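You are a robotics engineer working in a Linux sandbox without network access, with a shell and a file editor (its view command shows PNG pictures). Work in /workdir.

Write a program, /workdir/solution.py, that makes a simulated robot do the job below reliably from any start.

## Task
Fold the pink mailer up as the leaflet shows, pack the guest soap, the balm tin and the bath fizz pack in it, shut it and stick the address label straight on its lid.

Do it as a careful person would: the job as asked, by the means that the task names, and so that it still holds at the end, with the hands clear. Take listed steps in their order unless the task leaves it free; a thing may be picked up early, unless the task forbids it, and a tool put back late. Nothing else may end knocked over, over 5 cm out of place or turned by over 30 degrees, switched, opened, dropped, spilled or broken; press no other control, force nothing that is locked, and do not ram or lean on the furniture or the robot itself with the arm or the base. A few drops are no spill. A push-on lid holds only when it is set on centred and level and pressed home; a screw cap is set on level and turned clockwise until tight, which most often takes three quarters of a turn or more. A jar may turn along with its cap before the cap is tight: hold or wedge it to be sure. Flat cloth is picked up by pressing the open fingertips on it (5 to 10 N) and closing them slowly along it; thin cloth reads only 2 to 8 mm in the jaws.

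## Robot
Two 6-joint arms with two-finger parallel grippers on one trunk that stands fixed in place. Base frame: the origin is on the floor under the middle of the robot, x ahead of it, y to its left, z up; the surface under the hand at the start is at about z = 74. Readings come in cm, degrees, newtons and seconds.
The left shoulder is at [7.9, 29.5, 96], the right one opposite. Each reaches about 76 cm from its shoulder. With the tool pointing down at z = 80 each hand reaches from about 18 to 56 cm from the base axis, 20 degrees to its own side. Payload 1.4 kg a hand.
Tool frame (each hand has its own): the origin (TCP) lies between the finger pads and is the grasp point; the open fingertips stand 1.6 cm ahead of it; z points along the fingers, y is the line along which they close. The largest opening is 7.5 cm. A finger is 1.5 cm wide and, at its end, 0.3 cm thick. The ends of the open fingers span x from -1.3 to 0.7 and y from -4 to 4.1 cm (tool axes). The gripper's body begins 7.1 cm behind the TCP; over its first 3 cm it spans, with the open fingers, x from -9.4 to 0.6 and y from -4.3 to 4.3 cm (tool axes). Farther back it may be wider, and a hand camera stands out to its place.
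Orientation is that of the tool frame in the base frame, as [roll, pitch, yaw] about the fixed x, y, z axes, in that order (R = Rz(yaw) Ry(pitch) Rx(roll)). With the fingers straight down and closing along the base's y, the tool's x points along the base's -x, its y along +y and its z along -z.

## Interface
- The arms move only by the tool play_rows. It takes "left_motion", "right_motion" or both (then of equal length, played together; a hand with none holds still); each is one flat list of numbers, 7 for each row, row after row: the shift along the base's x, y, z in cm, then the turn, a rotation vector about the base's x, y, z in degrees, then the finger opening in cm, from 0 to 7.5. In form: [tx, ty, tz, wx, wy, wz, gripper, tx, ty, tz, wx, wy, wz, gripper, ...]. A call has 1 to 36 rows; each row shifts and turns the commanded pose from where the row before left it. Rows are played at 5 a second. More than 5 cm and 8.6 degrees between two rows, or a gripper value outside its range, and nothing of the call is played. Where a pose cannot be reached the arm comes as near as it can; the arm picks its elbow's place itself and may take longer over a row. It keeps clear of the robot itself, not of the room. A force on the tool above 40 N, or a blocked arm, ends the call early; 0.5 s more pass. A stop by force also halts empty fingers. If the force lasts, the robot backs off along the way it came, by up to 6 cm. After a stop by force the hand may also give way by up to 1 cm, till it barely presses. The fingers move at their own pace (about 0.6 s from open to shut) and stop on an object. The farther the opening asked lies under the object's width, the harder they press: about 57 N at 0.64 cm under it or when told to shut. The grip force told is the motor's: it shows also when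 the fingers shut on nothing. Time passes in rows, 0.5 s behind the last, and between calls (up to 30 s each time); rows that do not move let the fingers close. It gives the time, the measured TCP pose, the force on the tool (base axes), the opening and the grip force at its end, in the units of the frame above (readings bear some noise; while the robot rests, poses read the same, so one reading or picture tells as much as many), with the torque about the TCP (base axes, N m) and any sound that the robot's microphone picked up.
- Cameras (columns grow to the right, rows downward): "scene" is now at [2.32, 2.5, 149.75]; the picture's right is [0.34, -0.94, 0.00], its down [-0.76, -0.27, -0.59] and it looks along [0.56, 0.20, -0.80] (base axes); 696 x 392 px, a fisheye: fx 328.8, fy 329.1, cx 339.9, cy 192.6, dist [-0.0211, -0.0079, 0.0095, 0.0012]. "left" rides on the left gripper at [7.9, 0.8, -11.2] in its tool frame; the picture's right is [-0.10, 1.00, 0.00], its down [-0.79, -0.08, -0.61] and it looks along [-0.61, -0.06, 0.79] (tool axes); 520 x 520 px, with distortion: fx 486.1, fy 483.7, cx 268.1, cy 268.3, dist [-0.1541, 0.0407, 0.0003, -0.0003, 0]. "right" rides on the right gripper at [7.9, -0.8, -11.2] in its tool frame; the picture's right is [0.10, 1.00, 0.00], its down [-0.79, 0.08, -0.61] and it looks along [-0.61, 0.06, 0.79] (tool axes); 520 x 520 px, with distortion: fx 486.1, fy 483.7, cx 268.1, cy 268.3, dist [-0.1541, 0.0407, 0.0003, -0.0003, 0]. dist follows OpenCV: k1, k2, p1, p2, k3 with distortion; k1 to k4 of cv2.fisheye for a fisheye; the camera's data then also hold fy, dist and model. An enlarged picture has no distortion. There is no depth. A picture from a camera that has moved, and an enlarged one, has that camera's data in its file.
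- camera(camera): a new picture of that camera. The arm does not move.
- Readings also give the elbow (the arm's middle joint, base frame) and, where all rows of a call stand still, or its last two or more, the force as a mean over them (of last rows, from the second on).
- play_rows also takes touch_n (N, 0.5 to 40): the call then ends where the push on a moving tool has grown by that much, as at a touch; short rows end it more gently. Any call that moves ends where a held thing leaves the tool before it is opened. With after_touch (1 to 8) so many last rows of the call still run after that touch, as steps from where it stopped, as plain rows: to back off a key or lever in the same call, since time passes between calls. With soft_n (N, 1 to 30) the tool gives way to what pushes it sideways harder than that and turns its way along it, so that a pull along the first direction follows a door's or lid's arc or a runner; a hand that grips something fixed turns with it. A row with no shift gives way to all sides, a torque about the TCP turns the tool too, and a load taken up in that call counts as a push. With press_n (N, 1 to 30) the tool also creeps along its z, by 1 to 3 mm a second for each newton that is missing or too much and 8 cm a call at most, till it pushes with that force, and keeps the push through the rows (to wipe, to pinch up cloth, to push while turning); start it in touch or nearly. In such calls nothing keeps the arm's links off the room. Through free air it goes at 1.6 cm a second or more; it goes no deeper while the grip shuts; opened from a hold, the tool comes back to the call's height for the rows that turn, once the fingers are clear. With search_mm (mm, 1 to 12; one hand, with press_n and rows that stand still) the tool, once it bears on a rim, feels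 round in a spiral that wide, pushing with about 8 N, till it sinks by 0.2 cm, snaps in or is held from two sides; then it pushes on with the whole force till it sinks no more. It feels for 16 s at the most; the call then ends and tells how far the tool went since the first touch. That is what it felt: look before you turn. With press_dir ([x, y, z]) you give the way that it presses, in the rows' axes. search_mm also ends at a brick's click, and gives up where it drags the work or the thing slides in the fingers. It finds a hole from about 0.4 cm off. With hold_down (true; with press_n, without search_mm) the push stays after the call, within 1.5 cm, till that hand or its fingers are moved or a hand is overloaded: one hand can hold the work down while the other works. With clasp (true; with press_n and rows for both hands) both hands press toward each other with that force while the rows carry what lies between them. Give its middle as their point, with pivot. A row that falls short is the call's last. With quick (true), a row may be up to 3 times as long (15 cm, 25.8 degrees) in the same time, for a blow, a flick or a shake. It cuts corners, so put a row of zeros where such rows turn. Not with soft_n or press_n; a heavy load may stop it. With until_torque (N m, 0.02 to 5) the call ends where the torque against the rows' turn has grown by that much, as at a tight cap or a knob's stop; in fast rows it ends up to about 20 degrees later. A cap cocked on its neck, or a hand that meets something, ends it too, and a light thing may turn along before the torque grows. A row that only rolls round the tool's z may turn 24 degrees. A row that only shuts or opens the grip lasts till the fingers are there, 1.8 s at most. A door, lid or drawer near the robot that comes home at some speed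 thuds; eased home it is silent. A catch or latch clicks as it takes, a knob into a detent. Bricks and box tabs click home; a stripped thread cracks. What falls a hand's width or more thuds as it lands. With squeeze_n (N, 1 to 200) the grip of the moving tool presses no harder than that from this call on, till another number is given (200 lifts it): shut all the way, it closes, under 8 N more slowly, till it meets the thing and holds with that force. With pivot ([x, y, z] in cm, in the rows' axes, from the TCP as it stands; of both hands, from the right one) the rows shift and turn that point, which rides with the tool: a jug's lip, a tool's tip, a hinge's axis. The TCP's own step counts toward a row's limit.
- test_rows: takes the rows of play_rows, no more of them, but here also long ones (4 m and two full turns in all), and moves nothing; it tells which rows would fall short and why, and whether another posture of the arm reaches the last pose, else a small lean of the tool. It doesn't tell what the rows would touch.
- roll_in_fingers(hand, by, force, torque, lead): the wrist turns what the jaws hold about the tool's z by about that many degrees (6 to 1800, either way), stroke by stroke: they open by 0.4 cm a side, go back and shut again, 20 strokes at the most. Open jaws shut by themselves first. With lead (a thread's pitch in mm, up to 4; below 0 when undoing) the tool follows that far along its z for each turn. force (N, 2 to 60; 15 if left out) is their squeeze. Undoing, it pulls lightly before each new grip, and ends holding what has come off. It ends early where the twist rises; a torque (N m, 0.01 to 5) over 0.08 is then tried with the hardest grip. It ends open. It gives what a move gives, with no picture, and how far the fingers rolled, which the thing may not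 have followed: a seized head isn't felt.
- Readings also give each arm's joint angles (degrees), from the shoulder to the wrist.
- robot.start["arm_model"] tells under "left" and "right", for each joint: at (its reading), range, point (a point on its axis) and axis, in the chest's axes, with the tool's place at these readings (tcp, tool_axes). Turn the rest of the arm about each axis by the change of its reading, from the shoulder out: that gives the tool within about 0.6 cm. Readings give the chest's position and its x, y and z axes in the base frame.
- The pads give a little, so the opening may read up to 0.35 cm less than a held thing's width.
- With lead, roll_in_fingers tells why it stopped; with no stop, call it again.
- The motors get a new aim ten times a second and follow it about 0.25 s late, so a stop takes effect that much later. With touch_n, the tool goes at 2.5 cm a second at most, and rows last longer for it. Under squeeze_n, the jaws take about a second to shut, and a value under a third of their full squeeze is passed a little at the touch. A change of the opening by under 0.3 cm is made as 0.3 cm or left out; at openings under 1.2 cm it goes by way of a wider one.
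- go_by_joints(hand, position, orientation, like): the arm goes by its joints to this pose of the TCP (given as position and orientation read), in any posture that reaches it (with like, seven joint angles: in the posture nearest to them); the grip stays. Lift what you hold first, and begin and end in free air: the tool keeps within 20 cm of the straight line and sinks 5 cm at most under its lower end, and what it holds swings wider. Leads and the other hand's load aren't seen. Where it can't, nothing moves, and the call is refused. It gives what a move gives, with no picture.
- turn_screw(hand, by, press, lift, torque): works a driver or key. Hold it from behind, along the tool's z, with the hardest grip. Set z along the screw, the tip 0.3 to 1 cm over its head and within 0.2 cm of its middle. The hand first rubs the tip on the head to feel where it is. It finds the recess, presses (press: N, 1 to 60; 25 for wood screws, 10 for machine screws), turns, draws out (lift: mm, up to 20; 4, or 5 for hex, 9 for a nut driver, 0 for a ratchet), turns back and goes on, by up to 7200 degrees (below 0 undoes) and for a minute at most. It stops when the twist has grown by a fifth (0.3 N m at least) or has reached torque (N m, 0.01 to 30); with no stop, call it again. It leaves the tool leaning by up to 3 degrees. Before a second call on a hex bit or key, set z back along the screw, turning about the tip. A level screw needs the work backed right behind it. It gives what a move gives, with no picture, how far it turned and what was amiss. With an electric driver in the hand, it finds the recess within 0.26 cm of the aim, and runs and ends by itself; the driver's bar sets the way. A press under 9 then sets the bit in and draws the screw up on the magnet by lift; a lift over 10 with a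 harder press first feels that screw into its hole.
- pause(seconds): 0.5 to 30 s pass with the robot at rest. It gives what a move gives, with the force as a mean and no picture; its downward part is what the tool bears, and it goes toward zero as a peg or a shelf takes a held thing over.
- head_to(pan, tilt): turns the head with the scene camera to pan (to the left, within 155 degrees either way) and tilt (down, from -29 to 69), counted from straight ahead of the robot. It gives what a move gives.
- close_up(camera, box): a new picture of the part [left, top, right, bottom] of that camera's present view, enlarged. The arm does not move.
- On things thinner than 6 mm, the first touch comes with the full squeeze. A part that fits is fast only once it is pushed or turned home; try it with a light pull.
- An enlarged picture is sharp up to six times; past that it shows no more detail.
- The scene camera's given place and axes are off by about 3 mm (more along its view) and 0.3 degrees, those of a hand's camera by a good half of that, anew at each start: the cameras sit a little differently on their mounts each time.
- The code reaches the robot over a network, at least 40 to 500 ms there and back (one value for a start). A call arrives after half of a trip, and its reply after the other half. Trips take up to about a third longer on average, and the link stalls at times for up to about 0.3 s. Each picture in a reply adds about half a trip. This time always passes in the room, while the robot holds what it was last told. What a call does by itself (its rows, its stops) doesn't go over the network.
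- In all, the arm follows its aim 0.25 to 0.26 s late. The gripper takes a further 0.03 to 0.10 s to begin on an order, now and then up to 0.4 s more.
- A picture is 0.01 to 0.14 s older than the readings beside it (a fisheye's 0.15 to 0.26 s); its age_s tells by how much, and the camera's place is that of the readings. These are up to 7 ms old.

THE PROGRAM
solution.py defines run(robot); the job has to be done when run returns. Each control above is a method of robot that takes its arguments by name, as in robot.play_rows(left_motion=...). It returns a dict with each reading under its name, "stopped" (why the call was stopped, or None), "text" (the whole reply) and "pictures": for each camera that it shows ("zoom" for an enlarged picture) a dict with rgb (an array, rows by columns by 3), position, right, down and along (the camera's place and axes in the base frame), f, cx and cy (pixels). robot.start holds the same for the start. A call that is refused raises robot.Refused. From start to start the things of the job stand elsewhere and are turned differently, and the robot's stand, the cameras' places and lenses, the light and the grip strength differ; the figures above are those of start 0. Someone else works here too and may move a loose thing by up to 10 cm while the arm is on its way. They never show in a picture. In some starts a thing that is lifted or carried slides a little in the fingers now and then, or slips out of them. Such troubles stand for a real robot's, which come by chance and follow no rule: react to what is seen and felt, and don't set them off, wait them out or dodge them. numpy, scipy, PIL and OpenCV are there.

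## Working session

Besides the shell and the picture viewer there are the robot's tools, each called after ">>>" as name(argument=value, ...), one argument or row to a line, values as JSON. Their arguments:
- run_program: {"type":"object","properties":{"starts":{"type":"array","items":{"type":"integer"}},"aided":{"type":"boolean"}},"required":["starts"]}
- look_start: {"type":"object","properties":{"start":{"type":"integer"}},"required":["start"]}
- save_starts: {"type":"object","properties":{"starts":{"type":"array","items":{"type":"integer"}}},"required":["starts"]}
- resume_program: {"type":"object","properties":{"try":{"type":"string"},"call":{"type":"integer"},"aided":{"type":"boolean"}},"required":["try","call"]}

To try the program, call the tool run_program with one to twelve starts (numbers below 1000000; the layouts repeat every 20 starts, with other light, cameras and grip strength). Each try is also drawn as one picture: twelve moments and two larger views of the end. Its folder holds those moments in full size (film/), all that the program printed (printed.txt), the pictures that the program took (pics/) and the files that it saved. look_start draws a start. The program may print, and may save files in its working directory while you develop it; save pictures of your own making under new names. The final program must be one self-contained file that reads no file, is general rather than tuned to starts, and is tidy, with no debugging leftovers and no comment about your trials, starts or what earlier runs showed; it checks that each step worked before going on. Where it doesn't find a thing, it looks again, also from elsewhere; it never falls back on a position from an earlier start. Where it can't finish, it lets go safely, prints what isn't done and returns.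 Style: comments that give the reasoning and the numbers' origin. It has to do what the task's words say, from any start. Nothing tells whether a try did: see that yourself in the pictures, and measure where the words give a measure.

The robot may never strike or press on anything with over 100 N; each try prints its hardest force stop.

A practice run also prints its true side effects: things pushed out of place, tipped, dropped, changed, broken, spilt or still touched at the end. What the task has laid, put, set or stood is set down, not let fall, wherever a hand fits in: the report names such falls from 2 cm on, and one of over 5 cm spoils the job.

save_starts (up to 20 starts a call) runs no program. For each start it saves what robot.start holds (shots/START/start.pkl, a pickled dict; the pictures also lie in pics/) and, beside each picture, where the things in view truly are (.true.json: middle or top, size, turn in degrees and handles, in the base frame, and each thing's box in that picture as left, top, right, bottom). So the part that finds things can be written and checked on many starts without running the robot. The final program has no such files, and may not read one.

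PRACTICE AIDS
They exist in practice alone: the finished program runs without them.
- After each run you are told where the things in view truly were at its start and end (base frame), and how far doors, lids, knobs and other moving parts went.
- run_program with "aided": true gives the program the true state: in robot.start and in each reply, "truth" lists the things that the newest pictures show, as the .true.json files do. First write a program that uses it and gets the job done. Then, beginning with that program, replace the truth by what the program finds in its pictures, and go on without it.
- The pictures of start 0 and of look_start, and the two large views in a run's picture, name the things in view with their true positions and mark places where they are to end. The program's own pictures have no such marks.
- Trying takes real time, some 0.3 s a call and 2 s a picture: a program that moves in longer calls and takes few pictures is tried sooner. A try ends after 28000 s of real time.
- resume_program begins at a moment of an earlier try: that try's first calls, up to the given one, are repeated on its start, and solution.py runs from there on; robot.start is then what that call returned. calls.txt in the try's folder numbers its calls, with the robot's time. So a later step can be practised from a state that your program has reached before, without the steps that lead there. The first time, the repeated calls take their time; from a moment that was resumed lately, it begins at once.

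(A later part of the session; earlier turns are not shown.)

```bash
cd /workdir && cat dev/e_job.py
```

```text
PAD = np.array([-0.5, 0, 0.3])
CREASE = 1.35
PHI = 48
GIFTS = {"bath fizz pack": (7.8, 3.8, 2.4), "guest soap": (6.2, 4.0, 2.2), "balm tin": (4.7, 4.7, 2.1)}


def cosd(deg):
    return np.cos(np.radians(deg))


def sind(deg):
    return np.sin(np.radians(deg))


def jaws(camera, lean=0, roll=0):
    """Tool axes: from fingers straight down with the camera toward that heading, the hand leans to the camera's side
    (the pads keep their planes) and rolls to the left of it (one fingertip rises over the other)."""
    return rot(Z, camera) @ rot(X, -roll) @ rot(Y, lean) @ np.diag([1., -1, -1])


def fingertip(R, toward, width):
    """The lowest corner of the fingertip that lies toward a direction, on its pad."""
    return np.array([-np.clip(4 * R[2, 0], -0.6, 0.6), np.sign(R[:, 1] @ toward) * width / 2, 1.6])


def raised(T, by):
    return pose(p=by * Z) @ T


class Job(Rig):
    def __init__(self, robot):
        super().__init__(robot)
        self.angles = dict.fromkeys(PANELS, 0.0)

    def at(self, p, R, point=TIP):
        return self.box @ tool(p, R, point)

    def land(self, hand, T, width, push):
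        """Set the fingertips down at T. The last 6 mm are made by the push alone, so that it comes out right wherever they touch."""
        rise = jacobian(hand, ik(hand, T)[0], TIP + push.force[3:])[2]
        hover = Push(0.006 / (rise @ np.radians(rise / STIFFNESS)) * Z, TIP + push.force[3:])
        self.go(hand, TRAVEL, (raised(T, 7), width), BRISK, (raised(T, 0.7), hover), SLOW, T, width, Push(), push)

    def hold(self, hand, u, v, R, force=20, width=OPEN):
        point = fingertip(R, X, 0)
        self.land(hand, self.at((u, v, CARD), R, point), width, Push(-force * Z, point))

    def let_go(self, hand, *path):
        """Take the push off where the hand really is, so that it does not flick the card, and leave."""
        now = self.arm[hand].now
        self.go(hand, (raised(now, 0.3), Push()), BRISK, raised(now, 2), *path)

    def follow(self, hand, path, stride=1.5, limit=5.0):
        """Push along a path of (pose, opening, push). The wrist yields by about 1 cm for each newton, so the hand goes
        by strides from where it has really got to, and adds force while it lags. Gives the index that it has reached."""
        arm = self.arm[hand]
        spots = np.array([apply(T, push.point) for T, _, push in path])
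        run = np.r_[0, np.cumsum(np.linalg.norm(np.diff(spots, axis=0), axis=1))]
        reached, aimed, extra, last = 0, 0, 0.0, len(path) - 1
        for _ in range(5 + int(1.6 * run[-1] / stride)):
            T, width, push = path[aimed]
            along = unit(push.force[:3])
            self.go(hand, (T, width, Push(push.force[:3] + extra * along, push.point)), speed=8, rest=0)
            tip = apply(arm.now, push.point)
            reached = np.linalg.norm(spots - tip, axis=1).argmin()
            lag = (spots[aimed] - tip) @ along
            if aimed == last and (lag < 0.4 or extra > 2):
                return last
            extra = np.clip(extra + lag, -0.8 * np.linalg.norm(push.force[:3]), limit)
            aimed = max(aimed, min(last, np.searchsorted(run, run[reached] + stride)))
        return reached

    def drag(self, goal):
        hand = "left" if self.box[1, 3] + goal[1, 3] > -6 else "right"
        arm = self.arm[hand]
        self.park(OTHER[hand])
        self.hold(hand, 0, 0, jaws(SIDE[hand] * 100, 15), 8, 5.5)
        grip = inv(arm.now) @ self.box
        for _ in range(3):
            box = arm.now @ grip
            self.go(hand, STEADY, goal @ inv(level(*box[:2, 3], self.table, yaw_of(box))) @ arm.goal)
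        self.box = goal
        self.let_go(hand, raised(arm.now, 8))
        self.park(hand)
        self.look()

    def flick(self, hand, spot, out, R, turns):
        """Crease a flat flap: a fingertip on the table is drawn against the cut edge and takes it up by friction.
        turns gives the angles to reach; its last panel bears the spot."""
        point, panel = fingertip(R, out, 4.2), list(turns)[-1]

        def step(share):
            F = panel_poses({name: share * angle for name, angle in turns.items()})[panel]
            return self.at(apply(F, (*spot, -CARD / 2) - 0.2 * out), R, point), Push((self.box @ F)[:3, :3] @ (share * Z - 5 * out), point)

        T, push = step(0)
        wide = fingertip(R, out, 6.6)
        self.land(hand, self.at((*spot, 0) + out, R, wide), 6.6, Push(-4.5 * Z, wide))
        self.go(hand, (T, 4.2, Push(push.force[:3] - 4.5 * Z, point)), 4.2, rest=0)
        self.go(hand, Pace(4), push, *map(step, np.linspace(0.12, 1, 8)), rest=2)
        self.go(hand, STEADY, (raised(step(0.85)[0], 1.5), Push()), rest=0)

    def sweep(self, hand, hinge, out, span, attitude, end):
        """Fold a raised flap right over: the outer finger's pad raises it by its edge, then the fingertip presses it down.
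        attitude gives the tool's axes and the opening for each angle of the flap."""
        def spoke(angle):
            return out * cosd(angle) + Z * sind(angle)

        def step(angle):
            R, width = attitude(angle)
            point, length, slope = fingertip(R, out, width), 5.35, 90 - np.degrees(np.arcsin(abs(R[2, 1])))
            overlap, square = np.interp(angle, (20, 45, 90), (1.3, 2.2, 1.6)), max(angle, min(80, slope + 10))
            tip = length * spoke(angle) - overlap * spoke(max(angle, slope)) + CARD * angle / 180 * Z
            lever = np.interp(angle, (slope - 10, slope + 10), (length, length - overlap)) * cosd(square - angle)
            return self.at(hinge + tip, R, point), width, Push(self.box[:3, :3] @ spoke(square + 90) * CREASE * span / lever, point)

        path = [step(angle) for angle in np.arange(22, end + 1, 2.0)]
        self.follow(hand, path)
        self.let_go(hand, raised(path[-1][0], 8))

    def fold_back_ear(self, hand):
        s, other = SIDE[hand], OTHER[hand]
        R = jaws(180, 4, -8 * s)
        point = fingertip(R, s * Y, 2.6)
        self.hold(other, 2.8, -7 * s, jaws(-90 * s, 36), 20, 0)
        self.flick(hand, (8, s * 13.8), s * Y, R, {hand + " back ear": 70})
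        self.go(hand, TRAVEL, (self.at((8, s * 14.7, 7.3), R, point), 2.6), STEADY, self.at((8, s * 14.7, 0.8), R, point), rest=0)
        self.sweep(hand, (8.0, s * 8.48, 0), s * Y, 4.85, lambda angle: (R, 2.6), 170)
        self.angles[hand + " back ear"] = 92
        self.let_go(other, self.at((1.5, -9 * s, 9), jaws(-100 * s, 25)))
        self.park(*HANDS)
        self.look()

    def ear_pose(self, box, wall, ear=90):
        return box @ panel_poses({"back": wall, "left back ear": ear})["left back ear"]

    def stroke(self, place, stay=False):
        """The left hand takes the upright left back ear and turns the back wall up with it, as far as the hand can lean."""
        start, wall = self.box, self.angles["back"]
        lean = max(-12, wall - 48) if stay else -12
        spot = apply(self.ear_pose(np.eye(4), wall), (min(8.7, 7.4 + wall / 25), 12.4, 0))
        T = [self.at(spot, jaws(180, max(lean, least)), PAD) for least in (0, -4, -90)]
        self.go("left", TRAVEL, (raised(T[0], 4.5), 3.5), STEADY, raised(T[1], 2), T[2], rest=2)
        self.go("left", 0, 0)
        grip = inv(self.ear_pose(start, wall)) @ self.arm["left"].now

        def carried(angle, height):
            gained = 21 * (cosd(wall) - cosd(angle)) / max(1, place[0, 3] - start[0, 3])
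            return raised(self.ear_pose(blend(start, place, np.clip(gained, 0, 1)), angle) @ grip, height)

        top = min(wall + 50 - lean, 88)
        self.go("left", STEADY, *(carried(angle, 1.0) for angle in np.linspace(wall + 5, top, 6)))
        if stay:
            self.box, self.angles["back"] = place, 87
            self.go("left", STEADY, raised(self.ear_pose(place, 90) @ grip, 0.5), (self.ear_pose(place, 93) @ grip, Push(-12 * Z, PAD)), (self.ear_pose(place, 87) @ grip, Push(-8 * Z, PAD)))
        else:
            self.angles["back"] = rest = 0.54 * top - 9
            self.go("left", STEADY, *(carried(angle, 0.5) for angle in np.linspace(top, rest, 4)))
            self.box = self.arm["left"].goal @ inv(self.ear_pose(pose(p=0.5 * Z), rest) @ grip)
            self.go("left", 3.5, raised(self.arm["left"].goal, 3))
        self.look()

    def crease_back(self, x=38):
        for _ in range(4):
            if self.angles["back"] < 33:
                self.stroke(level(float(x), 0, self.table, 0))

    def fold_front(self):
        leaning, hinge = jaws(120, 40, -15), np.array([-5.65, -3.7, 0])

        def attitude(angle):
            lean, roll, width = (np.interp(angle, (55, 135), ends) for ends in ((14, 34), (-29, -22), (5, 2)))
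            return jaws(-87, lean, roll), width

        def on_lid(change):
            lid = panel_poses({"back": self.angles["back"] + change})["lid"]
            return self.at(apply(lid, (14.5, 2, CARD / 2)), leaning, fingertip(leaning, X, 0))

        def under(u, z):
            R, width = attitude(0)
            return self.at((u, hinge[1], z), R, fingertip(R, -X, width)), width

        self.go("left", TRAVEL, (raised(on_lid(20), 5), 0), BRISK, on_lid(10), SLOW, on_lid(-13))
        self.go("right", TRAVEL, self.at((-11, -15, 9), jaws(-90, 25, -8)), under(-11.5, 6), STEADY, under(-11.5, 3), under(-9.4, 0.8))
        self.go("left", SLOW, on_lid(5), rest=0)
        self.hold("left", 2.2, 0.3, leaning, 24, 0)
        self.sweep("right", hinge, -X, 17.2, attitude, 176)
        self.angles.update({"front": 90, "left front ear": -36, "right front ear": -36})
        self.park("right")
        self.let_go("left", raised(self.arm["left"].now, 9))
        self.park("left")
        self.look()

    def fold_front_ear(self, hand):
        s, other = SIDE[hand], OTHER[hand]
        hinge, first, last = np.array([-5.65, s * 8.48, 1.8]), pose(jaws(115 * s, 20, -8 * s)), pose(jaws(100 * s, 45, -6 * s))

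        def step(angle):
            spoke, across = np.array([sind(angle), s * cosd(angle), 0]), np.array([cosd(angle), -s * sind(angle), 0])
            R = blend(first, last, np.clip(angle / 160, 0, 1))[:3, :3]
            return self.at(hinge + 3.4 * spoke - 0.7 * across, R), 0, Push(self.box[:3, :3] @ across * CREASE * 4.85 / 3.4)

        self.hold(other, -4.4, -4.3 * s, jaws(-100 * s, 30, -2 * s), 18, 0)
        start = self.angles[hand + " front ear"] - 25
        self.go(hand, TRAVEL, (raised(step(start)[0], 6), 0), STEADY, *(step(angle)[0] for angle in np.linspace(start, 40, 6)), rest=0)
        self.follow(hand, [step(angle) for angle in np.arange(40, 180, 3.0)], stride=2.5)
        self.angles[hand + " front ear"] = 92
        self.go(hand, (step(170)[0], Push()), *(step(angle)[0] for angle in (140, 110, 70)), BRISK, raised(step(70)[0], 7))
        self.let_go(other, raised(self.arm[other].now, 9))
        self.park(*HANDS)
        self.look()

    def stand_back(self, x=41):
        self.stroke(level(float(x), 0, self.table, 0), stay=True)

    def stand_front(self):
        R = jaws(-150, 25)
        self.go("right", TRAVEL, (self.at((-9, -6, 10), R), 0), BRISK, self.at((-9.3, -6, 4.2), R), STEADY,
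                (self.at((-6.2, -6, 4.2), R), Push(3 * self.box[:3, 0])), 0, (self.at((-8, -6, 4.5), R), Push()), BRISK, self.at((-8, -10, 10), R))
        self.angles["front"] = 85

    def hold_wall(self, hand, u=0, z=2.8, lean=38):
        T = self.at((float(u), SIDE[hand] * 8.48, float(z)), jaws(180, float(lean)), PAD)
        self.go(hand, TRAVEL, (raised(T, 6), 3.4), BRISK, T, 0, 0)
        self.go(hand, Push(-12 * Z, PAD))
        self.look()

    def leave(self, hand):
        self.go(hand, (self.arm[hand].now, Push()), 4, 4, BRISK, raised(self.arm[hand].now, 6))

    def roll_side(self, hand):
        s, other = SIDE[hand], OTHER[hand]
        arm, holder = self.arm[hand], self.arm[other]
        held, before = holder.goal, holder.now

        def step(out, z, roll, width, inward=0, up=0):
            R = jaws(180, 35, -s * roll)
            point = fingertip(R, -s * Y, width)
            return self.at((-0.3, s * out, z), R, point), width, Push(self.box[:3, :3] @ (0, -s * inward, up), point)

        self.go(hand, TRAVEL, step(21.5, 8, 15, 0), BRISK, step(22, 2.5, 25, 0))
        self.go(other, self.box @ about((0, -9 * s, 0), X, 8 * s) @ inv(self.box) @ held)
        self.go(hand, step(20.5, 1.7, 28, 0), step(18.3, 1.7, 28, 0))
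        self.move({other: [held], hand: [step(18, 1.7, 28, 0, 1.5, 0.5)]})
        self.box = pose(p=(holder.now - before)[:3, 3] * (1, 1, 0)) @ self.box
        marks = np.array([(17.6, 1.9, 28, 0, 1, 1.2), (15.5, 4.2, 28, 0, 1.3, 1.1), (12.5, 6.8, 25, 2, 1.4, 0.4), (9.6, 7.8, 22, 4, 2.5, -0.3), (7.2, 8, 20, 5, 3, -1.5),
                          (5.4, 7.2, 18, 5.2, 2.2, -2.6), (4.7, 5.7, 15, 5, 1.2, -3.4), (4.7, 4, 12, 4.5, 0.3, -4.5), (5.4, 2.4, 7, 3.7, 0, -6), (6.2, 1.1, 1, 2.9, -0.5, -7)])
        self.follow(hand, [step(*(a + t * (b - a))) for a, b in zip(marks, marks[1:]) for t in np.linspace(0.125, 1, 8)], stride=2.5, limit=2)
        self.go(hand, step(7, 1, 0, 2), SLOW, step(8.5, 1, 0, 0), 0, 0)
        R = jaws(180, 35)
        point = fingertip(R, X, 0)
        ridge = self.at((0, apply(inv(self.box) @ arm.now, TIP)[1], 5.55), R, point)
        self.go(hand, 2.5, 2.5, BRISK, raised(ridge, 1.5), 0, 0, SLOW, ridge, Push(-5 * Z, point), Push(-12 * Z, point))
        self.let_go(hand)
        self.angles.update({hand + " outer": 90, hand + " top": 90, hand + " inner": 90})
        self.look()

    def pack(self, name):
        arm, (length, width, height) = self.arm["left"], GIFTS[name]
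        gift = self.find(name)
        u, v, ahead, lean = {"bath fizz pack": (0.6, 3.6, 0.4, 36), "guest soap": (1.9, -3.5, 1.5, 36), "balm tin": (-1.8, -0.2, 0, 28)}[name]

        def grasp(place, turn=0, roll=0):
            R = jaws(180, lean, roll)
            return place @ pose(rot(Z, turn)) @ tool((-ahead, 0, 0.55 + 3 * sind(abs(roll))), R, fingertip(R, X, 0))

        choices = [(turn, roll) for turn in range(0, 360, 20 if name == "balm tin" else 180) for roll in range(-18, 19, 3)]
        T = grasp(gift, *max(choices, key=lambda c: min(8, *(ik("left", raised(grasp(gift, *c), z))[1] for z in (0, 7))) - abs(c[1]) / 3 - abs(ik("left", grasp(gift, *c))[0][5]) / 100))
        self.go("left", TRAVEL, (raised(T, 7), OPEN), BRISK, raised(T, 2.5), STEADY, T, rest=2)
        self.go("left", 0, 0, 0, squeeze_n=12)
        arm.carried = [apply(inv(T) @ gift, block((-length / 2, length / 2), (-width / 2, width / 2), (0, height)))]
        goal = grasp(self.box @ pose(p=(u, v, CARD)))
        self.go("left", STEADY, raised(T, 2), BRISK, raised(T, 7), Pace(15, swing=True), raised(goal, 7), STEADY, raised(goal, 1), SLOW, (goal, Push(-Z)), rest=2)
        self.go("left", (arm.now, Push()), width + 0.5, width + 0.5, STEADY, raised(arm.now, 3), BRISK, raised(arm.now, 8), squeeze_n=200)
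        arm.carried = ()
        self.look()

    def spread(self):
        R = jaws(180, 40)
        T = self.at((0.8, 0, 1), R, fingertip(R, X, 0))
        self.go("left", BRISK, (raised(T, 7), 0), STEADY, T, *np.linspace(1, 5.2, 6), 5.2, 4, BRISK, raised(T, 8))
        self.look()

    def pack_all(self):
        for name in GIFTS:
            if name == "balm tin":
                self.spread()
            self.pack(name)

    def double_over(self, hand, spot, out, upright, force, reach, end):
        """Fold a flap of the upright lid flat against it. A push would bend the lid instead, so the crease is begun by
        a twist; then one fingertip takes the flap on round while the other finger comes behind the lid."""
        axis, force = np.cross(out, -X), self.box[:3, :3] @ force

        def step(finger, angle, turn, width, share=0, radius=reach, bend=0):
            point = fingertip(upright, finger, width)
            tip = apply(panel_poses(self.angles)["lid"], spot) - bend * X + radius * rot(axis, angle) @ out
            return self.at(tip, rot(axis, turn) @ upright, point), width, Push(share * force, point)

        def poke(angle):
            turn, width, share, bend = (np.interp(angle, (60, 80, 100, 120, 160), marks) for marks in
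                                        ((6, 0, 0, 0, 0), (2.1, 2, 1.6, 0.7, -0.9), (0.1, 0.3, 0.6, 1, 1), (0, 0.4, 0.4, -0.2, 0)))
            return step(-X, angle, turn, reach + width, share, bend=bend)

        self.go(hand, TRAVEL, step(X, -12, 24, 4, 0, 7.5), STEADY, step(X, -35, 10, 4, 0, 3.4), step(X, 0, 10, 0, 0, 2.8), 0, 0,
                *(step(X, angle, angle, 0, 1.2 * out[2], 2.8) for angle in (15, 35, 55, 78)), step(X, 80, 78, 3, 0.8, 3), 3, rest=0)
        self.follow(hand, [step(X, angle, 78, 3, 0.9, 3) for angle in range(90, 111, 4)], limit=2.5)
        self.go(hand, *[3] * 12, step(X, 70, 70, 3, 0, 3), step(X, 50, 60, 3, 0, 7), BRISK, step(-X, 40, 20, 6, 0, 7))
        self.look()
        self.go(hand, step(-X, 48, 12, 6))
        self.follow(hand, [poke(angle) for angle in range(65, 143, 3)], stride=1.5, limit=2)
        width = 4.5 * sind(end) + 0.38 if end < 170 else 0
        self.go(hand, SLOW, step(-X, end, 0, width, 0, 4.9 if end < 170 else 3.6), rest=20)
        return step

    def fold_wing(self, hand):
        s = SIDE[hand]
        step = self.double_over(hand, (17.2, s * 7.7, 0), s * Y, jaws(s * 90, 58), (0.5, -3.2 * s, 0), 2.9, 147)
        self.go(hand, step(-X, 125, 0, OPEN, 0, 7.3), OPEN, BRISK, step(-X, 55, 0, OPEN, 0, 7.3))
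        self.angles[hand + " wing"] = 90
        self.look()

    def fold_tuck(self, hand="left"):
        self.double_over(hand, (21.96, 0, 0), Z, jaws(SIDE[hand] * 90, PHI), (0.9, 0, -4.5), 3.6, 172)
        self.angles["tuck"] = 175
        if not 0.3 < self.arm[hand].width < 1.2 and not hasattr(self, 'dry'):
            raise Failed("the tuck flap slipped from the fingers")

    def close(self, hand="left"):
        upright = jaws(SIDE[hand] * 90, PHI)

        def step(lid, lean, inset, width, force):
            R = rot(-Y, lean) @ upright
            point = fingertip(upright, X, width)
            return self.at(apply(panel_poses({"back": 90, "lid": lid})["lid"], (21.96 - inset, 0, -CARD / 2)), R, point), width, Push(-force * Z, point)

        self.go(hand, *(step(lid, lid, 3.3, 0, 5) for lid in np.linspace(0, 50, 6)))
        self.go(hand, SLOW, step(53, 53, 2.9, 1.8, 4), step(56, 56, 2.1, 2.9, 3))
        self.go(hand, SLOW, step(63, 59, 2.2, 2.9, 3), step(70, 62, 2.4, 2.9, 3))
        self.go(hand, SLOW, step(72, 45, 2.4, 3.5, 3))
        self.go(hand, SLOW, step(75, 25, 2.4, 4, 3))
        self.go(hand, SLOW, step(90, 25, 2.4, 4, 4))
        self.go(hand, SLOW, step(90, 25, 2.4, 4, 10))
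        self.go(hand, SLOW, step(90, 25, 2.4, 4, 16))
        self.let_go(hand, raised(self.arm[hand].now, 8))
        self.angles.update(lid=90, tuck=90)
        self.look()

    def shift(self, hand, x, y, yaw=0):
        """The hand that holds a wall sets the box elsewhere."""
        arm, place = self.arm[hand], level(float(x), float(y), self.table, float(yaw))
        T = place @ inv(self.box) @ arm.goal
        self.go(hand, (raised(arm.goal, 0.5), Push()), BRISK, raised(T, 0.5), STEADY, T, Push(-12 * Z, PAD))
        self.box = place
        self.look()
```

```bash
cd /workdir && cat dev/d_move.py
```

```text
TIP = np.array([0, 0, 1.6])
OPEN = 7.5
STIFFNESS = np.radians([80, 80, 80, 10, 10, 10])


class Push:
    def __init__(self, force=(0, 0, 0), point=TIP):
        self.force, self.point = np.r_[force, np.subtract(point, TIP)], point


class Pace:
    def __init__(self, speed, swing=False):
        self.speed, self.swing = speed, swing


TRAVEL, BRISK, STEADY, SLOW = Pace(22, swing=True), Pace(12), Pace(6), Pace(3)


class Failed(Exception):
    pass


def tool(p, R, point=TIP):
    """The TCP pose that puts a point of the tool at p."""
    return pose(R, np.asarray(p, float) - R @ point)


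def rows_needed(hand, a, b, speed):
    """At 5 rows a second, for fingertips that go at that speed (cm/s); no joint turns by more than 7 degrees a row."""
    way = np.linalg.norm(apply(fk(hand, b), TIP) - apply(fk(hand, a), TIP))
    return int(np.ceil(max(way / speed * 5, abs(b - a).max() / min(7, speed * 1.2)) - 1e-6))


def straight(hand, start, end, count):
    """Joint angles that take the fingertips along a straight line."""
    a, b = (fk(hand, q) @ pose(p=TIP) for q in (start, end))
    line = np.linspace(start, end, count + 1)[1:]
    for k in range(count - 1):
        q, margin = ik(hand, blend(a, b, (k + 1) / count) @ pose(p=-TIP))
        if margin > 0 and abs(q - line[k]).max() < 45:
            line[k] = q
    return line


def sag(q):
    upper, fore, hand = np.radians([90 - q[1], q[1] + q[2] - 90 - FORE_BEND, q[1] + q[2] + q[3] - 90])
    wrist = 1.5 * np.cos(hand)
    elbow = wrist + 4.8 * np.cos(fore)
    return np.array([0, elbow + 8.2 * np.cos(upper), elbow, wrist, 0, 0])


class Arm:
    spring, carried = np.zeros(6), ()

    def __init__(self, hand, reply):
        self.hand = hand
        self.sent = read_pose(hand, reply)
        self.q = ik(hand, self.sent)[0]
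        self.grip = OPEN
        self.offset, self.give, self.mount = np.zeros(6), np.zeros(6), np.eye(4)
        self.way = np.zeros(6)
        self.friction = np.array([0.35, 1.5, 1.0, 1.0, 0.9, 0.65])
        self.bias = np.array([0, -0.3, 0.1, -0.2, 0, 0])
        self.lash = np.full(6, 0.15)
        self.push = Push().force
        self.note(reply)

    def note(self, reply):
        self.read = read_pose(self.hand, reply)
        self.q_read = ik(self.hand, self.read)[0]
        self.width, self.joints = reply[self.hand + "_width"], list(reply[self.hand + "_joint angles"])

    def error(self, q):
        return self.offset + self.give * sag(q) - self.lash * self.way

    @property
    def goal(self):
        return fk(self.hand, self.q)

    @property
    def now(self):
        return fk(self.hand, self.q_read + self.error(self.q_read))

    def load(self):
        """The force that the fingertip exerts, from how far the joints lag behind their aim."""
        lag = ik(self.hand, self.sent)[0] - self.q_read - self.bias - self.friction * self.way
        J = jacobian(self.hand, self.q_read, TIP + self.push[3:])[:3].T
        return np.linalg.lstsq(J / (STIFFNESS * self.friction)[:, None], lag / self.friction, rcond=None)[0]

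    def command(self, q, push):
        spring = jacobian(self.hand, q, TIP + push[3:])[:3].T @ push[:3] / STIFFNESS
        turn = spring - self.spring if np.allclose(q, self.q) else q - self.q
        self.way = 0.5 * self.way if push[2] < -6 and np.allclose(turn, 0) else np.clip(self.way + turn / 0.15, -1, 1)
        self.q, self.push, self.spring = q, push, spring
        aimed = np.clip(q - self.error(q) + self.bias + self.friction * self.way + spring, LOW + 0.3, HIGH - 0.3)
        return fk(self.hand, aimed)


class Rig:
    clicks, box, things = 0, None, {}

    def __init__(self, robot):
        self.robot = robot
        self.arm = {hand: Arm(hand, robot.start) for hand in HANDS}
        self.table = 74.0
        self.scene_mount = np.eye(4)

    def call(self, name, **arguments):
        reply = getattr(self.robot, name)(**arguments)
        self.clicks += sum(line.count("click") for line in reply["text"].splitlines() if line.startswith("heard"))
        if "left_position" in reply:
            for arm in self.arm.values():
                arm.note(reply)
        return reply

    def sampled(self, hand, path, speed, swing):
        """Joint angles, opening and push, one for each row, along a path. Its items are poses, openings, pushes
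        and paces; those in one tuple are reached together."""
        arm = self.arm[hand]
        q, grip, push, out = arm.q, arm.grip, arm.push, []
        for item in path:
            end, width, force, n = q, grip, push, 0
            for goal in item if isinstance(item, tuple) else [item]:
                if isinstance(goal, Pace):
                    speed, swing = goal.speed, goal.swing
                elif isinstance(goal, Push):
                    force = goal.force
                    n = max(n, 1, np.linalg.norm((force - push)[:3]) / 6)
                elif np.isscalar(goal):
                    width, n = goal, max(n, 1)
                else:
                    end, margin = ik(hand, goal)
                    if margin < 0:
                        raise Failed(f"the {hand} hand cannot reach {goal[:3, 3].round(1)} {end.round()}")
            if swing and end is not q:
                corners = self.route(hand, q, end, max(grip, width))
                line = np.concatenate([np.linspace(a, b, rows_needed(hand, a, b, speed) + 1)[1:] for a, b in zip(corners, corners[1:])])
            else:
                line = straight(hand, q, end, max(int(np.ceil(n)), rows_needed(hand, q, end, speed)))
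            for k, step in enumerate(line):
                t = (k + 1) / len(line)
                out.append((step, grip + t * (width - grip), push + t * (force - push)))
            q, grip, push = end, width, force
        return out

    def obstacles(self, hand):
        other = self.arm[OTHER[hand]]
        card = list(panel_bodies(self.box, self.angles).values()) if self.box is not None else []
        return [TRUNK, block((0, 99), (-99, 99), (60, self.table)), *card, *self.things.values(), *arm_parts(other.hand, other.q, other.grip)]

    def route(self, hand, start, end, width):
        """Corners of a way through free air, in joint angles: the direct one, or ever wider detours till one is clear."""
        fences, rng = Fences(self.obstacles(hand)), np.random.default_rng(0)

        def room(q):
            return fences.gaps(arm_parts(hand, q, width) + [apply(fk(hand, q), body) for body in self.arm[hand].carried])

        needed, best = np.minimum(2, np.minimum(room(start), room(end))) - 0.3, (-np.inf, None)
        for spread in np.r_[0, np.linspace(2, 14, 150)]:
            corners = [start, end]
            for t in sorted(rng.random(2)) if spread else ():
                via, margin = ik(hand, pose(p=spread * (rng.normal(size=3) * 0.6 + 0.5 * Z)) @ fk(hand, start + t * (end - start)))
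                corners[-1:] = [via, end] if margin > 2 else [end]
            worst = np.inf
            for q in rng.permutation(np.concatenate([np.linspace(a, b, rows_needed(hand, a, b, 9) + 2) for a, b in zip(corners, corners[1:])])):
                worst = min(worst, (room(q) - needed).min())
                if worst < best[0]:
                    break
            else:
                best = worst, corners
                if worst >= 0:
                    break
        if spread: print('   route', hand, round(spread, 1), round(best[0], 1))  #dev
        return best[1]

    def move(self, paths, speed=6.0, swing=False, rest=1, **options):
        """Play paths ({hand: poses and openings}) together; speed is that of the fingertips in cm/s."""
        steps = {hand: self.sampled(hand, path, speed, swing) for hand, path in paths.items()}
        rows = []
        for k in range(max(map(len, steps.values())) + rest):
            rows.append({})
            for hand, step in steps.items():
                arm = self.arm[hand]
                q, arm.grip, push = step[min(k, len(step) - 1)]
                rows[-1][hand] = arm.command(q, push), arm.grip
            self.dev_check({hand: (0, T) for hand, (T, _) in rows[-1].items()})  #dev
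        self.play(rows, **options)

    def short_steps(self, rows):
        """The rows, with others put between them where a step is over the limit of 5 cm or 8.6 degrees."""
        before, out = {hand: arm.sent for hand, arm in self.arm.items()}, []
        for row in rows:
            parts = 1 + int(max((np.linalg.norm(between(before[hand], T).reshape(2, 3), axis=1) / (4.9, 8.5)).max() for hand, (T, _) in row.items()))
            out += [{hand: (blend(before[hand], T, (n + 1) / parts), width) for hand, (T, width) in row.items()} for n in range(parts)]
            before = {hand: T for hand, (T, _) in row.items()}
        return out

    def play(self, rows, **options):
        """Send rows ({hand: (commanded pose, opening)}). A call that ends early leaves the commanded poses unknown, so they are set anew."""
        while rows:
            rows = self.short_steps(rows)
            count = -(-len(rows) // -(-len(rows) // 36))
            motions = {hand + "_motion": [] for hand in rows[0]}
            for row in rows[:count]:
                for hand, (T, width) in row.items():
                    motions[hand + "_motion"] += [*between(self.arm[hand].sent, T).tolist(), float(width)]
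                    self.arm[hand].sent = T
            reply = self.call("play_rows", **motions, **options)
            short = re.search(r"\(row (\d+): ([^;]*); short by ([\d.]+) cm", reply["text"])
            gave = re.search(r"stopped in row (\d+).*the held thing left", reply["text"])
            if short and not reply["stopped"] and "meet" not in short[2] and float(short[3]) < 0.3:
                count = int(short[1])
                for hand, (T, _) in rows[count - 1].items():
                    self.command_anew(hand, T)
            elif reply["stopped"] or "out of reach" in reply["text"]:
                wanted = {hand: (arm.sent, arm.grip) for hand, arm in self.arm.items()}
                for hand, arm in self.arm.items():
                    self.command_anew(hand, arm.read)
                if not gave or any(len(arm.carried) for arm in self.arm.values()):
                    for arm in self.arm.values():
                        arm.q, arm.way, arm.push = arm.q_read + arm.error(arm.q_read), np.zeros(6), Push().force
                    raise Failed("a move ended early: " + str(reply["stopped"] or short and short[2]))
                # A flap that gives way between the jaws is taken for a dropped thing: carry on from that row.
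                count = min(count, int(gave[1]))
                self.play([wanted | rows[count - 1]])
            rows = rows[count:]

    def command_anew(self, hand, T):
        arm = self.arm[hand]
        arm.sent = T
        try:
            self.call("go_by_joints", hand=hand, position=T[:3, 3].tolist(), like=arm.joints,
                      orientation=Rot.from_matrix(T[:3, :3]).as_euler("xyz", degrees=True).tolist())
        except self.robot.Refused:
            arm.sent = arm.read

    def go(self, hand, *path, **how):
        self.move({hand: path}, **how)

    def zoom(self, middle, radius):
        """An enlarged scene picture of a ball of that radius."""
        spokes = np.array([self.scene.T[:3, k] * s for k in (0, 1) for s in (1, -1)])
        px = self.scene.project(np.asarray(middle) + radius * spokes)
        size = np.array(self.scene.rgb.shape[1::-1])
        box = np.r_[np.clip(px.min(0), 0, size - 20), np.clip(px.max(0), 20, size)]
        view = View(self.call("close_up", camera="scene", box=[int(b) for b in box])["pictures"]["zoom"])
        view.T = view.T @ self.scene_mount
        return view

    def overview(self, pan=0, tilt=58):
        self.call("head_to", pan=pan, tilt=tilt)
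        self.call("pause", seconds=0.5)
        self.scene = View(self.call("camera", camera="scene")["pictures"]["scene"])
        self.scene.T = self.scene.T @ self.scene_mount
        return self.scene

    def hand_view(self, hand):
        arm = self.arm[hand]
        view = View(self.call("camera", camera=hand)["pictures"][hand])
        view.on_tool = inv(arm.read) @ view.T
        view.T = arm.now @ view.on_tool @ arm.mount
        return view

    def park(self, *hands):
        places = {hand: pose(aim(SIDE[hand] * 40, 0), (25, SIDE[hand] * 46, 98)) for hand in hands}
        paths = {hand: [T] for hand, T in places.items() if not np.allclose(T, self.arm[hand].goal)}
        if paths:
            self.move(paths, speed=20, swing=True)

    def calibrate(self):
        self.park(*HANDS)
        for pan, tilt in ((0, 58), (15, 50), (-15, 50), (0, 66)):
            blank = search_blank(self.overview(pan, tilt), self.table)
            if blank is not None:
                break
        else:
            raise Failed("the mailer was not found")
        view = self.zoom(apply(blank, (6, 0, 0)), 24)
        above = Sighting(view, inv(view.T) @ blank, (25, 12, 6, 4, 3))
        sights = []
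        for hand, arm in self.arm.items():
            s, lags = SIDE[hand], []
            middle = apply(blank, (3, 0, 0))
            bearing = np.degrees(np.arctan2(middle[1] - 30 * s, middle[0] - 6))
            for turn, tilt, roll, distance in ((0, 20, 85, 32), (-50, 35, 100, 26), (-30, 12, 20, 31), (0, 5, -10, 26), (40, 30, -110, 31), (-40, 30, -50, 27)):
                R = aim(bearing + s * turn, tilt, s * roll)
                T = tool(middle, R, np.array([7.9, 0, -11.2]) + distance * np.array([-0.61, 0, 0.79]))
                T[2, 3] = max(T[2, 3], self.table + 11)
                T[0, 3] = max(T[0, 3], 33)
                while ik(hand, T)[1] < 6 and ik(hand, T)[0][2] < 70:
                    T[:3, 3] -= rot(Z, bearing) @ X
                if ik(hand, T)[1] < 3:
                    continue
                self.go(hand, T, speed=20, swing=True, rest=3)
                view = self.hand_view(hand)
                sight = Sighting(view, inv(view.T) @ blank, (60, 40, 25, 15, 8, 5, 4))
                lags.append((arm.way, ik(hand, arm.sent)[0] - arm.q_read))
                print(hand, sight.good, len(sight.points), arm.q.round())  #dev
                if sight.good:
                    sights.append((hand, arm.q_read, arm.way, view.on_tool, sight))
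                    blank = self.adjust(blank, above, sights)
            way, lag = np.array(lags).transpose(1, 2, 0)
            for j in range(6):
                A = np.r_[np.c_[np.ones(way.shape[1]), way[j]], np.eye(2)]
                arm.bias[j], arm.friction[j] = np.linalg.lstsq(A, np.r_[lag[j], arm.bias[j], arm.friction[j]], rcond=None)[0]
            self.park(hand)
        self.box = blank

    def adjust(self, blank, above, sights):
        def weights(sight, floor):
            return np.linalg.cholesky(np.linalg.inv(4 * np.linalg.inv(sight.information) + np.diag(np.square(floor)))).T

        def apart(A, B):
            D = inv(A) @ B
            return np.r_[D[:3, 3], rotvec(D[:3, :3])]

        own = {"left": slice(10, 28), "right": slice(28, 46)}
        per_arm = [1, 1, 1.5, 2, 2, 4] + [0.15, 0.15, 0.2, 0.2, 0.2, 0.2] + [1e-3, 0.04, 0.08, 0.4, 1e-3, 1e-3]
        spread = np.array([3, 3, 0.15, 5] + [0.3, 0.3, 0.5, 0.3, 0.3, 0.3] + 2 * per_arm)
        W = [weights(s[-1], [0.1] * 3 + [0.2] * 3) for s in sights]
        W_above = weights(above, [0.01] * 6)

        def placed(x):
            return level(blank[0, 3] + x[0], blank[1, 3] + x[1], 74 + x[2], yaw_of(blank) + x[3])

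        def misfit(x):
            B = placed(x)
            out = [x / spread, W_above @ apart(above.blank, inv(above.view.T @ nudge(x[4:10])) @ B)]
            for (hand, q, way, on_tool, sight), w in zip(sights, W):
                y = x[own[hand]]
                camera = fk(hand, q + y[:6] + y[12:] * sag(q) - self.arm[hand].lash * way) @ on_tool @ nudge(y[6:12])
                out.append(w @ apart(sight.blank, inv(camera) @ B))
            return np.concatenate(out)

        fit = least_squares(misfit, np.zeros(46), x_scale=spread, loss="soft_l1", f_scale=2, ftol=1e-4)
        x = fit.x
        for hand, arm in self.arm.items():
            y = x[own[hand]]
            arm.offset, arm.mount, arm.give = y[:6], nudge(y[6:12]), y[12:]
        self.table, self.scene_mount = 74 + x[2], nudge(x[4:10])
        self.dev_fit = x, fit.fun[46:].std()  #dev
        return placed(x)
```

```bash
cd /workdir && cat dev/z_dev.py dev/exp.py dev/b_model.py dev/b_shape.py; cat B L build.sh; ls runs/088*/ runs/087*/
```

```text
import pickle, os, time, json
np.set_printoptions(precision=2, suppress=True, linewidth=220)
_print = print
def print(*a):
    with open('log.txt', 'a') as f: _print(*a, file=f)
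SHORT = {'front wall': 'F', 'back wall': 'B', 'lid': 'Lid', 'left outer wall': 'Lo', 'left wall top': 'Lt', 'left inner wall': 'Li', 'right outer wall': 'Ro', 'right wall top': 'Rt', 'right inner wall': 'Ri',
         'left front ear': 'LFe', 'left back ear': 'LBe', 'right front ear': 'RFe', 'right back ear': 'RBe', 'left lid wing': 'Lw', 'right lid wing': 'Rw'}
KNOWN = ('time', 'left_', 'right_', 'chest', 'head', 'right joints', 'left joints', 'taken')
STUFF=[np.array([(x,y,z) for x,y in((27,-30),(38,-25),(62,-25),(62,-55),(27,-55)) for z in(74,81.5)]), block((28,66),(23,52),(74,77.2))]
gaps=lambda a,b: Fences(b).gaps(a)
class Dev(Job):
    ncall = 0; truth = {}; verbose = False; t = 0
    def call(self, name, **kw):
        r = Job.call(self, name, **kw)
        self.last = {k: v for k, v in r.items() if 'gripper' in k} or getattr(self, 'last', {}); self.ncall += 1; self.t = r.get('time', self.t)
        if r.get('truth'): self.truth = self.truth | {t['name']: t | {'at': self.ncall} for t in r['truth']}
        extra = [l for l in r['text'].split('\n') if not l.startswith(KNOWN) and 'of its own' not in l]
        if extra: print('   !!', self.ncall, extra)
        if name in ('close_up', 'camera'):
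            with open('truths.jsonl', 'a') as f: f.write(json.dumps([self.ncall, sorted(os.listdir('pics'))[-1], r.get('truth')]) + '\n')
        if name == 'play_rows':
            with open('arms.pkl', 'ab') as f: pickle.dump((self.ncall, {h: dict(a.__dict__) for h, a in self.arm.items()}, getattr(self, 'box', None)), f)
            moved = [h for h in HANDS if h + '_motion' in kw]
            if self.verbose == 'own': self.call('camera', camera=moved[0])
            if self.verbose == 'other': self.call('camera', camera=OTHER[moved[0]])
            if self.verbose == 'zoom': self.zoom(apply(self.arm[moved[0]].now, TIP), 12)
            if self.verbose: self.show(moved)
        return r
    worst = {}
    def dev_check(self, hands):
        P = {h: arm_parts(h, a.q, a.grip) for h, a in self.arm.items()}
        def note(k, g):
            if g.min() < self.worst.get(k, (99,))[0]: self.worst[k] = (round(float(g.min()), 1), [int(i) for i in np.unravel_index(g.argmin(), g.shape)], self.ncall + 1)
        note('hands', gaps(P['left'], P['right']))
        C = {h: arm_parts(h, ik(h, hands[h][1] if h in hands else a.sent)[0], a.grip) for h, a in self.arm.items()}
        note('cmd hands', gaps(C['left'], C['right']))
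        for h in hands:
            q = self.arm[h].q
            note('cmd trunk', gaps(C[h], [TRUNK])[:, 0])
            note('trunk', gaps(P[h], [TRUNK])[:, 0]); note('table', np.array([p[:, 2].min() - 74 + 9 * (k < 4) for k, p in enumerate(P[h])]))
            if self.box is not None: note('card', gaps(P[h], list(panel_bodies(self.box, self.angles).values())) + 9 * (np.arange(len(P[h])) < 2)[:, None])
            note('stuff', gaps(P[h], STUFF))
            note('joint', np.minimum(q - LOW, HIGH - q))
    def show(self, hands=(), tag=''):
        s = f'{self.ncall} {tag}'
        for h in hands:
            a = self.arm[h]; Bi = inv(self.box)
            P = TIP + a.push[3:]; p = apply(Bi @ a.now, P)
            s += f' {h[0]}{p.round(1)} e{(p - apply(Bi @ a.goal, P)).round(1)} r{(self.box[:3, :3].T @ between(a.goal, a.now)[3:]).round().astype(int)} f{(self.box[:3, :3].T @ a.load()).round(1)} w{a.width:.1f}/{self.last[h + "_gripper_force"]:.0f}'
        m = self.truth.get('pink mailer'); b = ''
        if m: b += f" box{apply(inv(self.box), m['centre']).round(1)} {m['yaw'] + 90 - yaw_of(self.box):.0f}/{m['tilt']}"
        b += ' ' + ' '.join(f"{SHORT.get(n[12:], n[12:])}{'=' if t.get('at') == self.ncall else '~'}{t['now']:.0f}" for n, t in sorted(self.truth.items()) if abs(t.get('now', 0)) > 2.5)
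        if tag or b != getattr(self, 'shown', ''): s += b
        self.shown = b
        print(' '.join(s.split()))
    def true_box(self):
        m = self.truth['pink mailer']; return level(*m['centre'][:2], self.table, m['yaw'] + 90)
    def look(self, *a, **k):
        self.snap('look')
        if not hasattr(self, 'fix'):
            T = self.true_box(); self.fix = np.r_[self.box[:2, 3] - T[:2, 3], 0]
        self.box = pose(p=self.fix) @ self.true_box()
        for n, t in self.truth.items():
            n = n[12:].replace(' wall', '').replace('lid wing', 'wing').replace(' flap', '')
            if n in PANELS and 'now' in t: self.angles[n] = t['now']
    def find(self, name):
        self.zoom((45, 30, 76), 22); t = self.truth[name]
        return level(*(t['centre'][:2] + self.fix[:2]), self.table + .8, t['yaw'])
    def snap(self, tag='', radius=19):
        self.zoom(apply(self.box, (2, 0, 4)), radius); self.show(tag='snap ' + tag + ' ' + sorted(os.listdir('pics'))[-1][:3])
    def save(self, tag):
        pickle.dump({k: v for k, v in self.__dict__.items() if k not in ('robot', 'arm', 'scene')} | {'_arm': {h: a.__dict__ for h, a in self.arm.items()}, '_scene': self.scene.__dict__}, open(f'ck_{tag}.pkl', 'wb'))
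        print(f'== {tag} done: call {self.ncall} t {self.t}'); self.worst.clear()
    def load(self, f):
        d = pickle.load(open(f, 'rb'))
        for h, a in d.pop('_arm').items(): self.arm[h].__dict__.update(a); self.arm[h].push = np.r_[self.arm[h].push, 0, 0, 0][:6]
        self.scene = View.__new__(View); self.scene.__dict__.update(d.pop('_scene'))
        self.__dict__.update(d)

def run(robot):
    j = Dev(robot)
    if RESUME: j.load('/workdir/runs/' + RESUME)
    try:
        for st in STAGES:
            name, *args = st.split(':')
            globals()[name](j, *args) if name.startswith('x_') else getattr(j, name)(*args)
            j.save(st.replace(':', '_'))
    except Exception:
        import traceback; print(traceback.format_exc()[-250:])
        j.snap('fail')

VS = {}
def V(value, lo, hi):
    import sys; f = sys._getframe(1)
    return VS.setdefault((f.f_code.co_name, f.f_lineno, f.f_lasti), [value, lo, hi])[0]
def x_v(j,how=True): j.verbose=how
def x_q(j): j.verbose=False
def x_drag(j,x=35,y=0):
    if not hasattr(j,'fix'): j.look()
    j.drag(level(float(x),float(y),j.table,0))
def x_peek(j,hand='right',u=3,v=8,z=3,head=80,tilt=30,dist=28):
    R=aim(float(head),float(tilt),0)
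    j.go(hand,TRAVEL,tool(apply(j.box,(float(u),float(v),float(z))),R,np.array([7.9,0,-11.2])+float(dist)*np.array([-.61,0,.79])),rest=2)
    j.call('camera',camera=hand)
def x_cam(j,hand): j.call('camera',camera=hand)
def x_top(j,hand='right',f=6):
    R=jaws(180,35); s=SIDE[hand]; p=fingertip(R,X,0)
    T=j.at((0,s*8.7,5.55),R,p)
    j.go(hand,BRISK,raised(j.arm[hand].goal,6.5),0,0,raised(T,.6))
    for f in (3,6,10,15): j.go(hand,SLOW,(T,Push(-f*Z,p)),rest=2)
    j.let_go(hand)
def x_park(j): j.park(*HANDS); j.look()
def x_set(j,x,y,yaw=0): j.box=level(float(x),float(y),74,float(yaw))
def x_g(j,k,v): globals()[k]=float(v)
def x_label(j):
    j.park(*HANDS); j.overview(-40,50); j.zoom((50.7,-42.9,81),9); t=j.truth['address label']; print(t); print([(n,t) for n,t in j.truth.items() if 'pink' not in n and n not in GIFTS and n!='address label'])
    c=np.array(t['centre'])
    for p,R in (((43,-36,86),jaws(90,50)),((44,-44,86),jaws(190,55))):
        j.go('right',TRAVEL,tool(p,R),rest=2); j.call('camera',camera='right')


CARD = 0.26


def _mirrored(half):
    return half + [(u, -v) for u, v in reversed(half)]


def _panels():
    notch = [(-11.05 + 1.1 * np.cos(a), 1.1 * np.sin(a)) for a in np.radians([90, 65, 40, 15])]
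    ear = [(5.95, 8.48), (5.95, 13.45), (6.3, 13.8), (9.2, 13.8), (10.6, 11.4), (10.8, 8.48)]
    P = {
        "base": (None, (0, 0), None, _mirrored([(5.65, 8.83), (-5.65, 8.83)])),
        "front": ("base", (-5.65, 0), Y, _mirrored([(-5.65, 8.6), (-11.05, 8.6)] + notch)),
        "back": ("base", (5.65, 0), -Y, _mirrored([(5.65, 8.6), (11.0, 8.6)])),
        "lid": ("back", (10.96, 0), -Y, _mirrored([(10.96, 7.83), (22.1, 7.83)])),
        "tuck": ("lid", (21.96, 0), -Y, _mirrored([(21.96, 7.35), (24.9, 7.35), (25.9, 7.05), (26.65, 6.3), (26.95, 5.3)])),
    }
    for hand, s in SIDE.items():
        def side(points, su=1):
            return [(su * u, s * v) for u, v in points]
        P[hand + " outer"] = ("base", (0, s * 8.83), s * X, side([(5.78, 8.83), (5.78, 14.24), (-5.78, 14.24), (-5.78, 8.83)]))
        P[hand + " top"] = (hand + " outer", (0, s * 14.12), s * X, side([(5.38, 14.12), (5.38, 14.82), (-5.38, 14.82), (-5.38, 14.12)]))
        P[hand + " inner"] = (hand + " top", (0, s * 14.82), s * X, side([(5.38, 14.82), (5.15, 20.02), (-5.15, 20.02), (-5.38, 14.82)]))
        P[hand + " front ear"] = ("front", (0, s * 8.48), s * X, side(ear, -1))
        P[hand + " back ear"] = ("back", (0, s * 8.48), s * X, side(ear))
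        P[hand + " wing"] = ("lid", (0, s * 7.7), s * X, side(
            [(11.25, 7.7), (11.45, 8.7), (12.3, 9.85), (13.9, 11.1), (16.0, 12.2), (19.95, 12.2), (21.45, 7.7)]))
    return P


PANELS = _panels()


def panel_poses(angles):
    out = {}
    for name, (parent, pivot, axis, _) in PANELS.items():
        out[name] = pose(p=(0, 0, CARD / 2)) if parent is None else out[parent] @ about((*pivot, 0), axis, angles.get(name, 0))
    return out


class View:
    def __init__(self, pic):
        self.rgb = np.asarray(pic["rgb"], np.float32)
        axes = np.c_[pic["right"], pic["down"], pic["along"]]
        self.T = pose(Rot.from_matrix(axes).as_matrix(), pic["position"])
        self.f, self.c = np.array([pic["f"], pic.get("fy", pic["f"])]), np.array([pic["cx"], pic["cy"]])
        self.model, self.k = pic.get("model"), pic.get("dist")

    def pixels(self, cam):
        """Pixels of points given in the camera's own frame."""
        xy = cam[..., :2] / np.maximum(cam[..., 2:], 1e-3)
        r2 = (xy ** 2).sum(-1, keepdims=True) + 1e-12
        if self.model == "fisheye":
            t = np.arctan(np.sqrt(r2))
            xy = xy * t * np.polyval([*self.k[3::-1], 1], t * t) / np.sqrt(r2)
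        elif self.model:
            r2 = np.minimum(r2, 1.5)
            xy = xy * (1 + self.k[0] * r2 + self.k[1] * r2 ** 2 + self.k[4] * r2 ** 3)
        return xy * self.f + self.c

    def project(self, pts):
        return self.pixels(apply(inv(self.T), pts))

    def inside(self, px, margin=2):
        h, w = self.rgb.shape[:2]
        return (px[..., 0] >= margin) & (px[..., 0] < w - 1 - margin) & (px[..., 1] >= margin) & (px[..., 1] < h - 1 - margin)

    def sample(self, px, image=None):
        px = np.asarray(px, np.float32)
        return cv2.remap(self.rgb if image is None else image, px[..., 0], px[..., 1], cv2.INTER_LINEAR)


def block(xs, ys, zs):
    return np.array([(x, y, z) for x in xs for y in ys for z in zs], float)


def drum(a, b, radius):
    axis = unit(np.subtract(b, a))
    spoke = radius * unit(np.cross(axis, (0.1, 0.2, 0.3)))
    return np.array([end + rot(axis, deg) @ spoke for end in np.array([a, b]) for deg in range(0, 360, 45)])


FINGER = [np.r_[block((-0.6, 0.6), (0, 0.3), [1.6]), block((-2.9, 0.6), (0, 0.7), [-0.9])],
          np.r_[block((-2.9, 0.6), (0, 0.7), [-0.9]), block((-6.3, 0.6), (0, 2.3), [-4.5])],
          np.r_[block((-6.3, 0.6), (0, 2.3), [-4.5]), block((-10.3, 0.6), (0, 2.3), (-5.8, -8.2))]]
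PALM = [block((-10.2, 0.6), (-4.4, 4.4), (-7.1, -9.3)), block((-10, -7), (-1.5, 1.5), (-9, -12)), drum((-4.4, 0, -9.3), (-4.4, 0, -19), 3.2),
        block((7.3, 10.2), (-2, 2), (-10.6, -13.8)), drum((8.5, 0, -13), (-1.5, 0, -12), 0.8)]
WRIST_PARTS = [block((4.4, 10.4), (-3, 3), (3, 9.0)), drum((0, -3.6, 0), (0, 3.6, 0), 3.6), block((0, 7.4), (-2.5, 2.5), (0, 6))]
FOREARM = [drum((4, 0, 6), (24.5, 0, 6), 3.2), block((-4, 8), (-4, 4), (-4, 9))]


def arm_parts(hand, q, width):
    """The arm as convex bodies (their corners in the base frame): the two fingertips first."""
    _, elbow, pitch, _, tcp = links(hand, q)
    fingers = [(part + (0, width / 2, 0)) * (1, s, 1) for part in FINGER for s in (1, -1)]
    return [apply(T, part) for T, parts in ((tcp, fingers + PALM), (pitch, WRIST_PARTS), (elbow, FOREARM)) for part in parts]


def _directions(n=700):
    z, turn = np.linspace(-1, 1, n), np.arange(n) * np.pi * (3 - np.sqrt(5))
    return np.r_[np.c_[np.sqrt(1 - z * z) * np.cos(turn), np.sqrt(1 - z * z) * np.sin(turn), z], np.eye(3), -np.eye(3)].T


DIRECTIONS = _directions()


class Fences:
    """Convex bodies to keep clear of."""

    def __init__(self, bodies):
        self.low = np.array([(body @ DIRECTIONS).min(0) for body in bodies], np.float32)

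    def gaps(self, bodies):
        """The gap from each of these bodies to each fence: the widest slab that fits between the two."""
        high = np.array([(body @ DIRECTIONS).max(0) for body in bodies], np.float32)
        return (self.low - high[:, None]).max(-1)


def panel_bodies(box, angles):
    return {name: apply(box @ T, [(u, v, z) for u, v in PANELS[name][3] for z in (-CARD / 2, CARD / 2)]) for name, T in panel_poses(angles).items()}


TRUNK = block((-10, 15.5), (-36, 36), (60, 85))
#!/bin/bash
cd /workdir; python3 dry.py "$@"; ./build.sh "$@"
#!/bin/bash
# L [n pics] [cols] [width] [lines] [regex of angles to hide] : log of the last run and a montage of its last pictures
cd /workdir; d=$(ls -d runs/* | sort -V | tail -1); echo $d; sed -E "s/ (${5:-NONE})[=~]-?[0-9]+//g" $d/log.txt | sed -E "s/ r\[[-0-9 ]+\] f/ f/; /== x_[vq]/d" | cut -c1-230 | tail -${4:-70}
python3 mont.py pics/m.png ${2:-3} ${3:-440} $(ls $d/pics/*.png | sort -V | tail -${1:-6})
#!/bin/bash
# build.sh "stage stage ..." [run/ck_x.pkl]
cd /workdir
cat dev/[a-z]_*.py dev/exp.py > solution.py
echo "STAGES='$1'.split(); RESUME='$2'" >> solution.py
python3 -c "import solution" && [ -n "$2" ] && python3 -c "import pickle;print('resume at call',pickle.load(open('runs/$2','rb'))['ncall'])"
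true
runs/087_start11/:
arms.pkl
calls.txt
ck_close.pkl
ck_fold_tuck.pkl
ck_fold_wing_right.pkl
ck_leave_left.pkl
ck_x_park.pkl
ck_x_q.pkl
ck_x_v.pkl
ck_x_v_zoom.pkl
film
film.png
log.txt
pics
printed.txt
solution.py
truths.jsonl

runs/088_start11/:
arms.pkl
calls.txt
ck_x_label.pkl
film
film.png
log.txt
pics
printed.txt
solution.py
truths.jsonl
```

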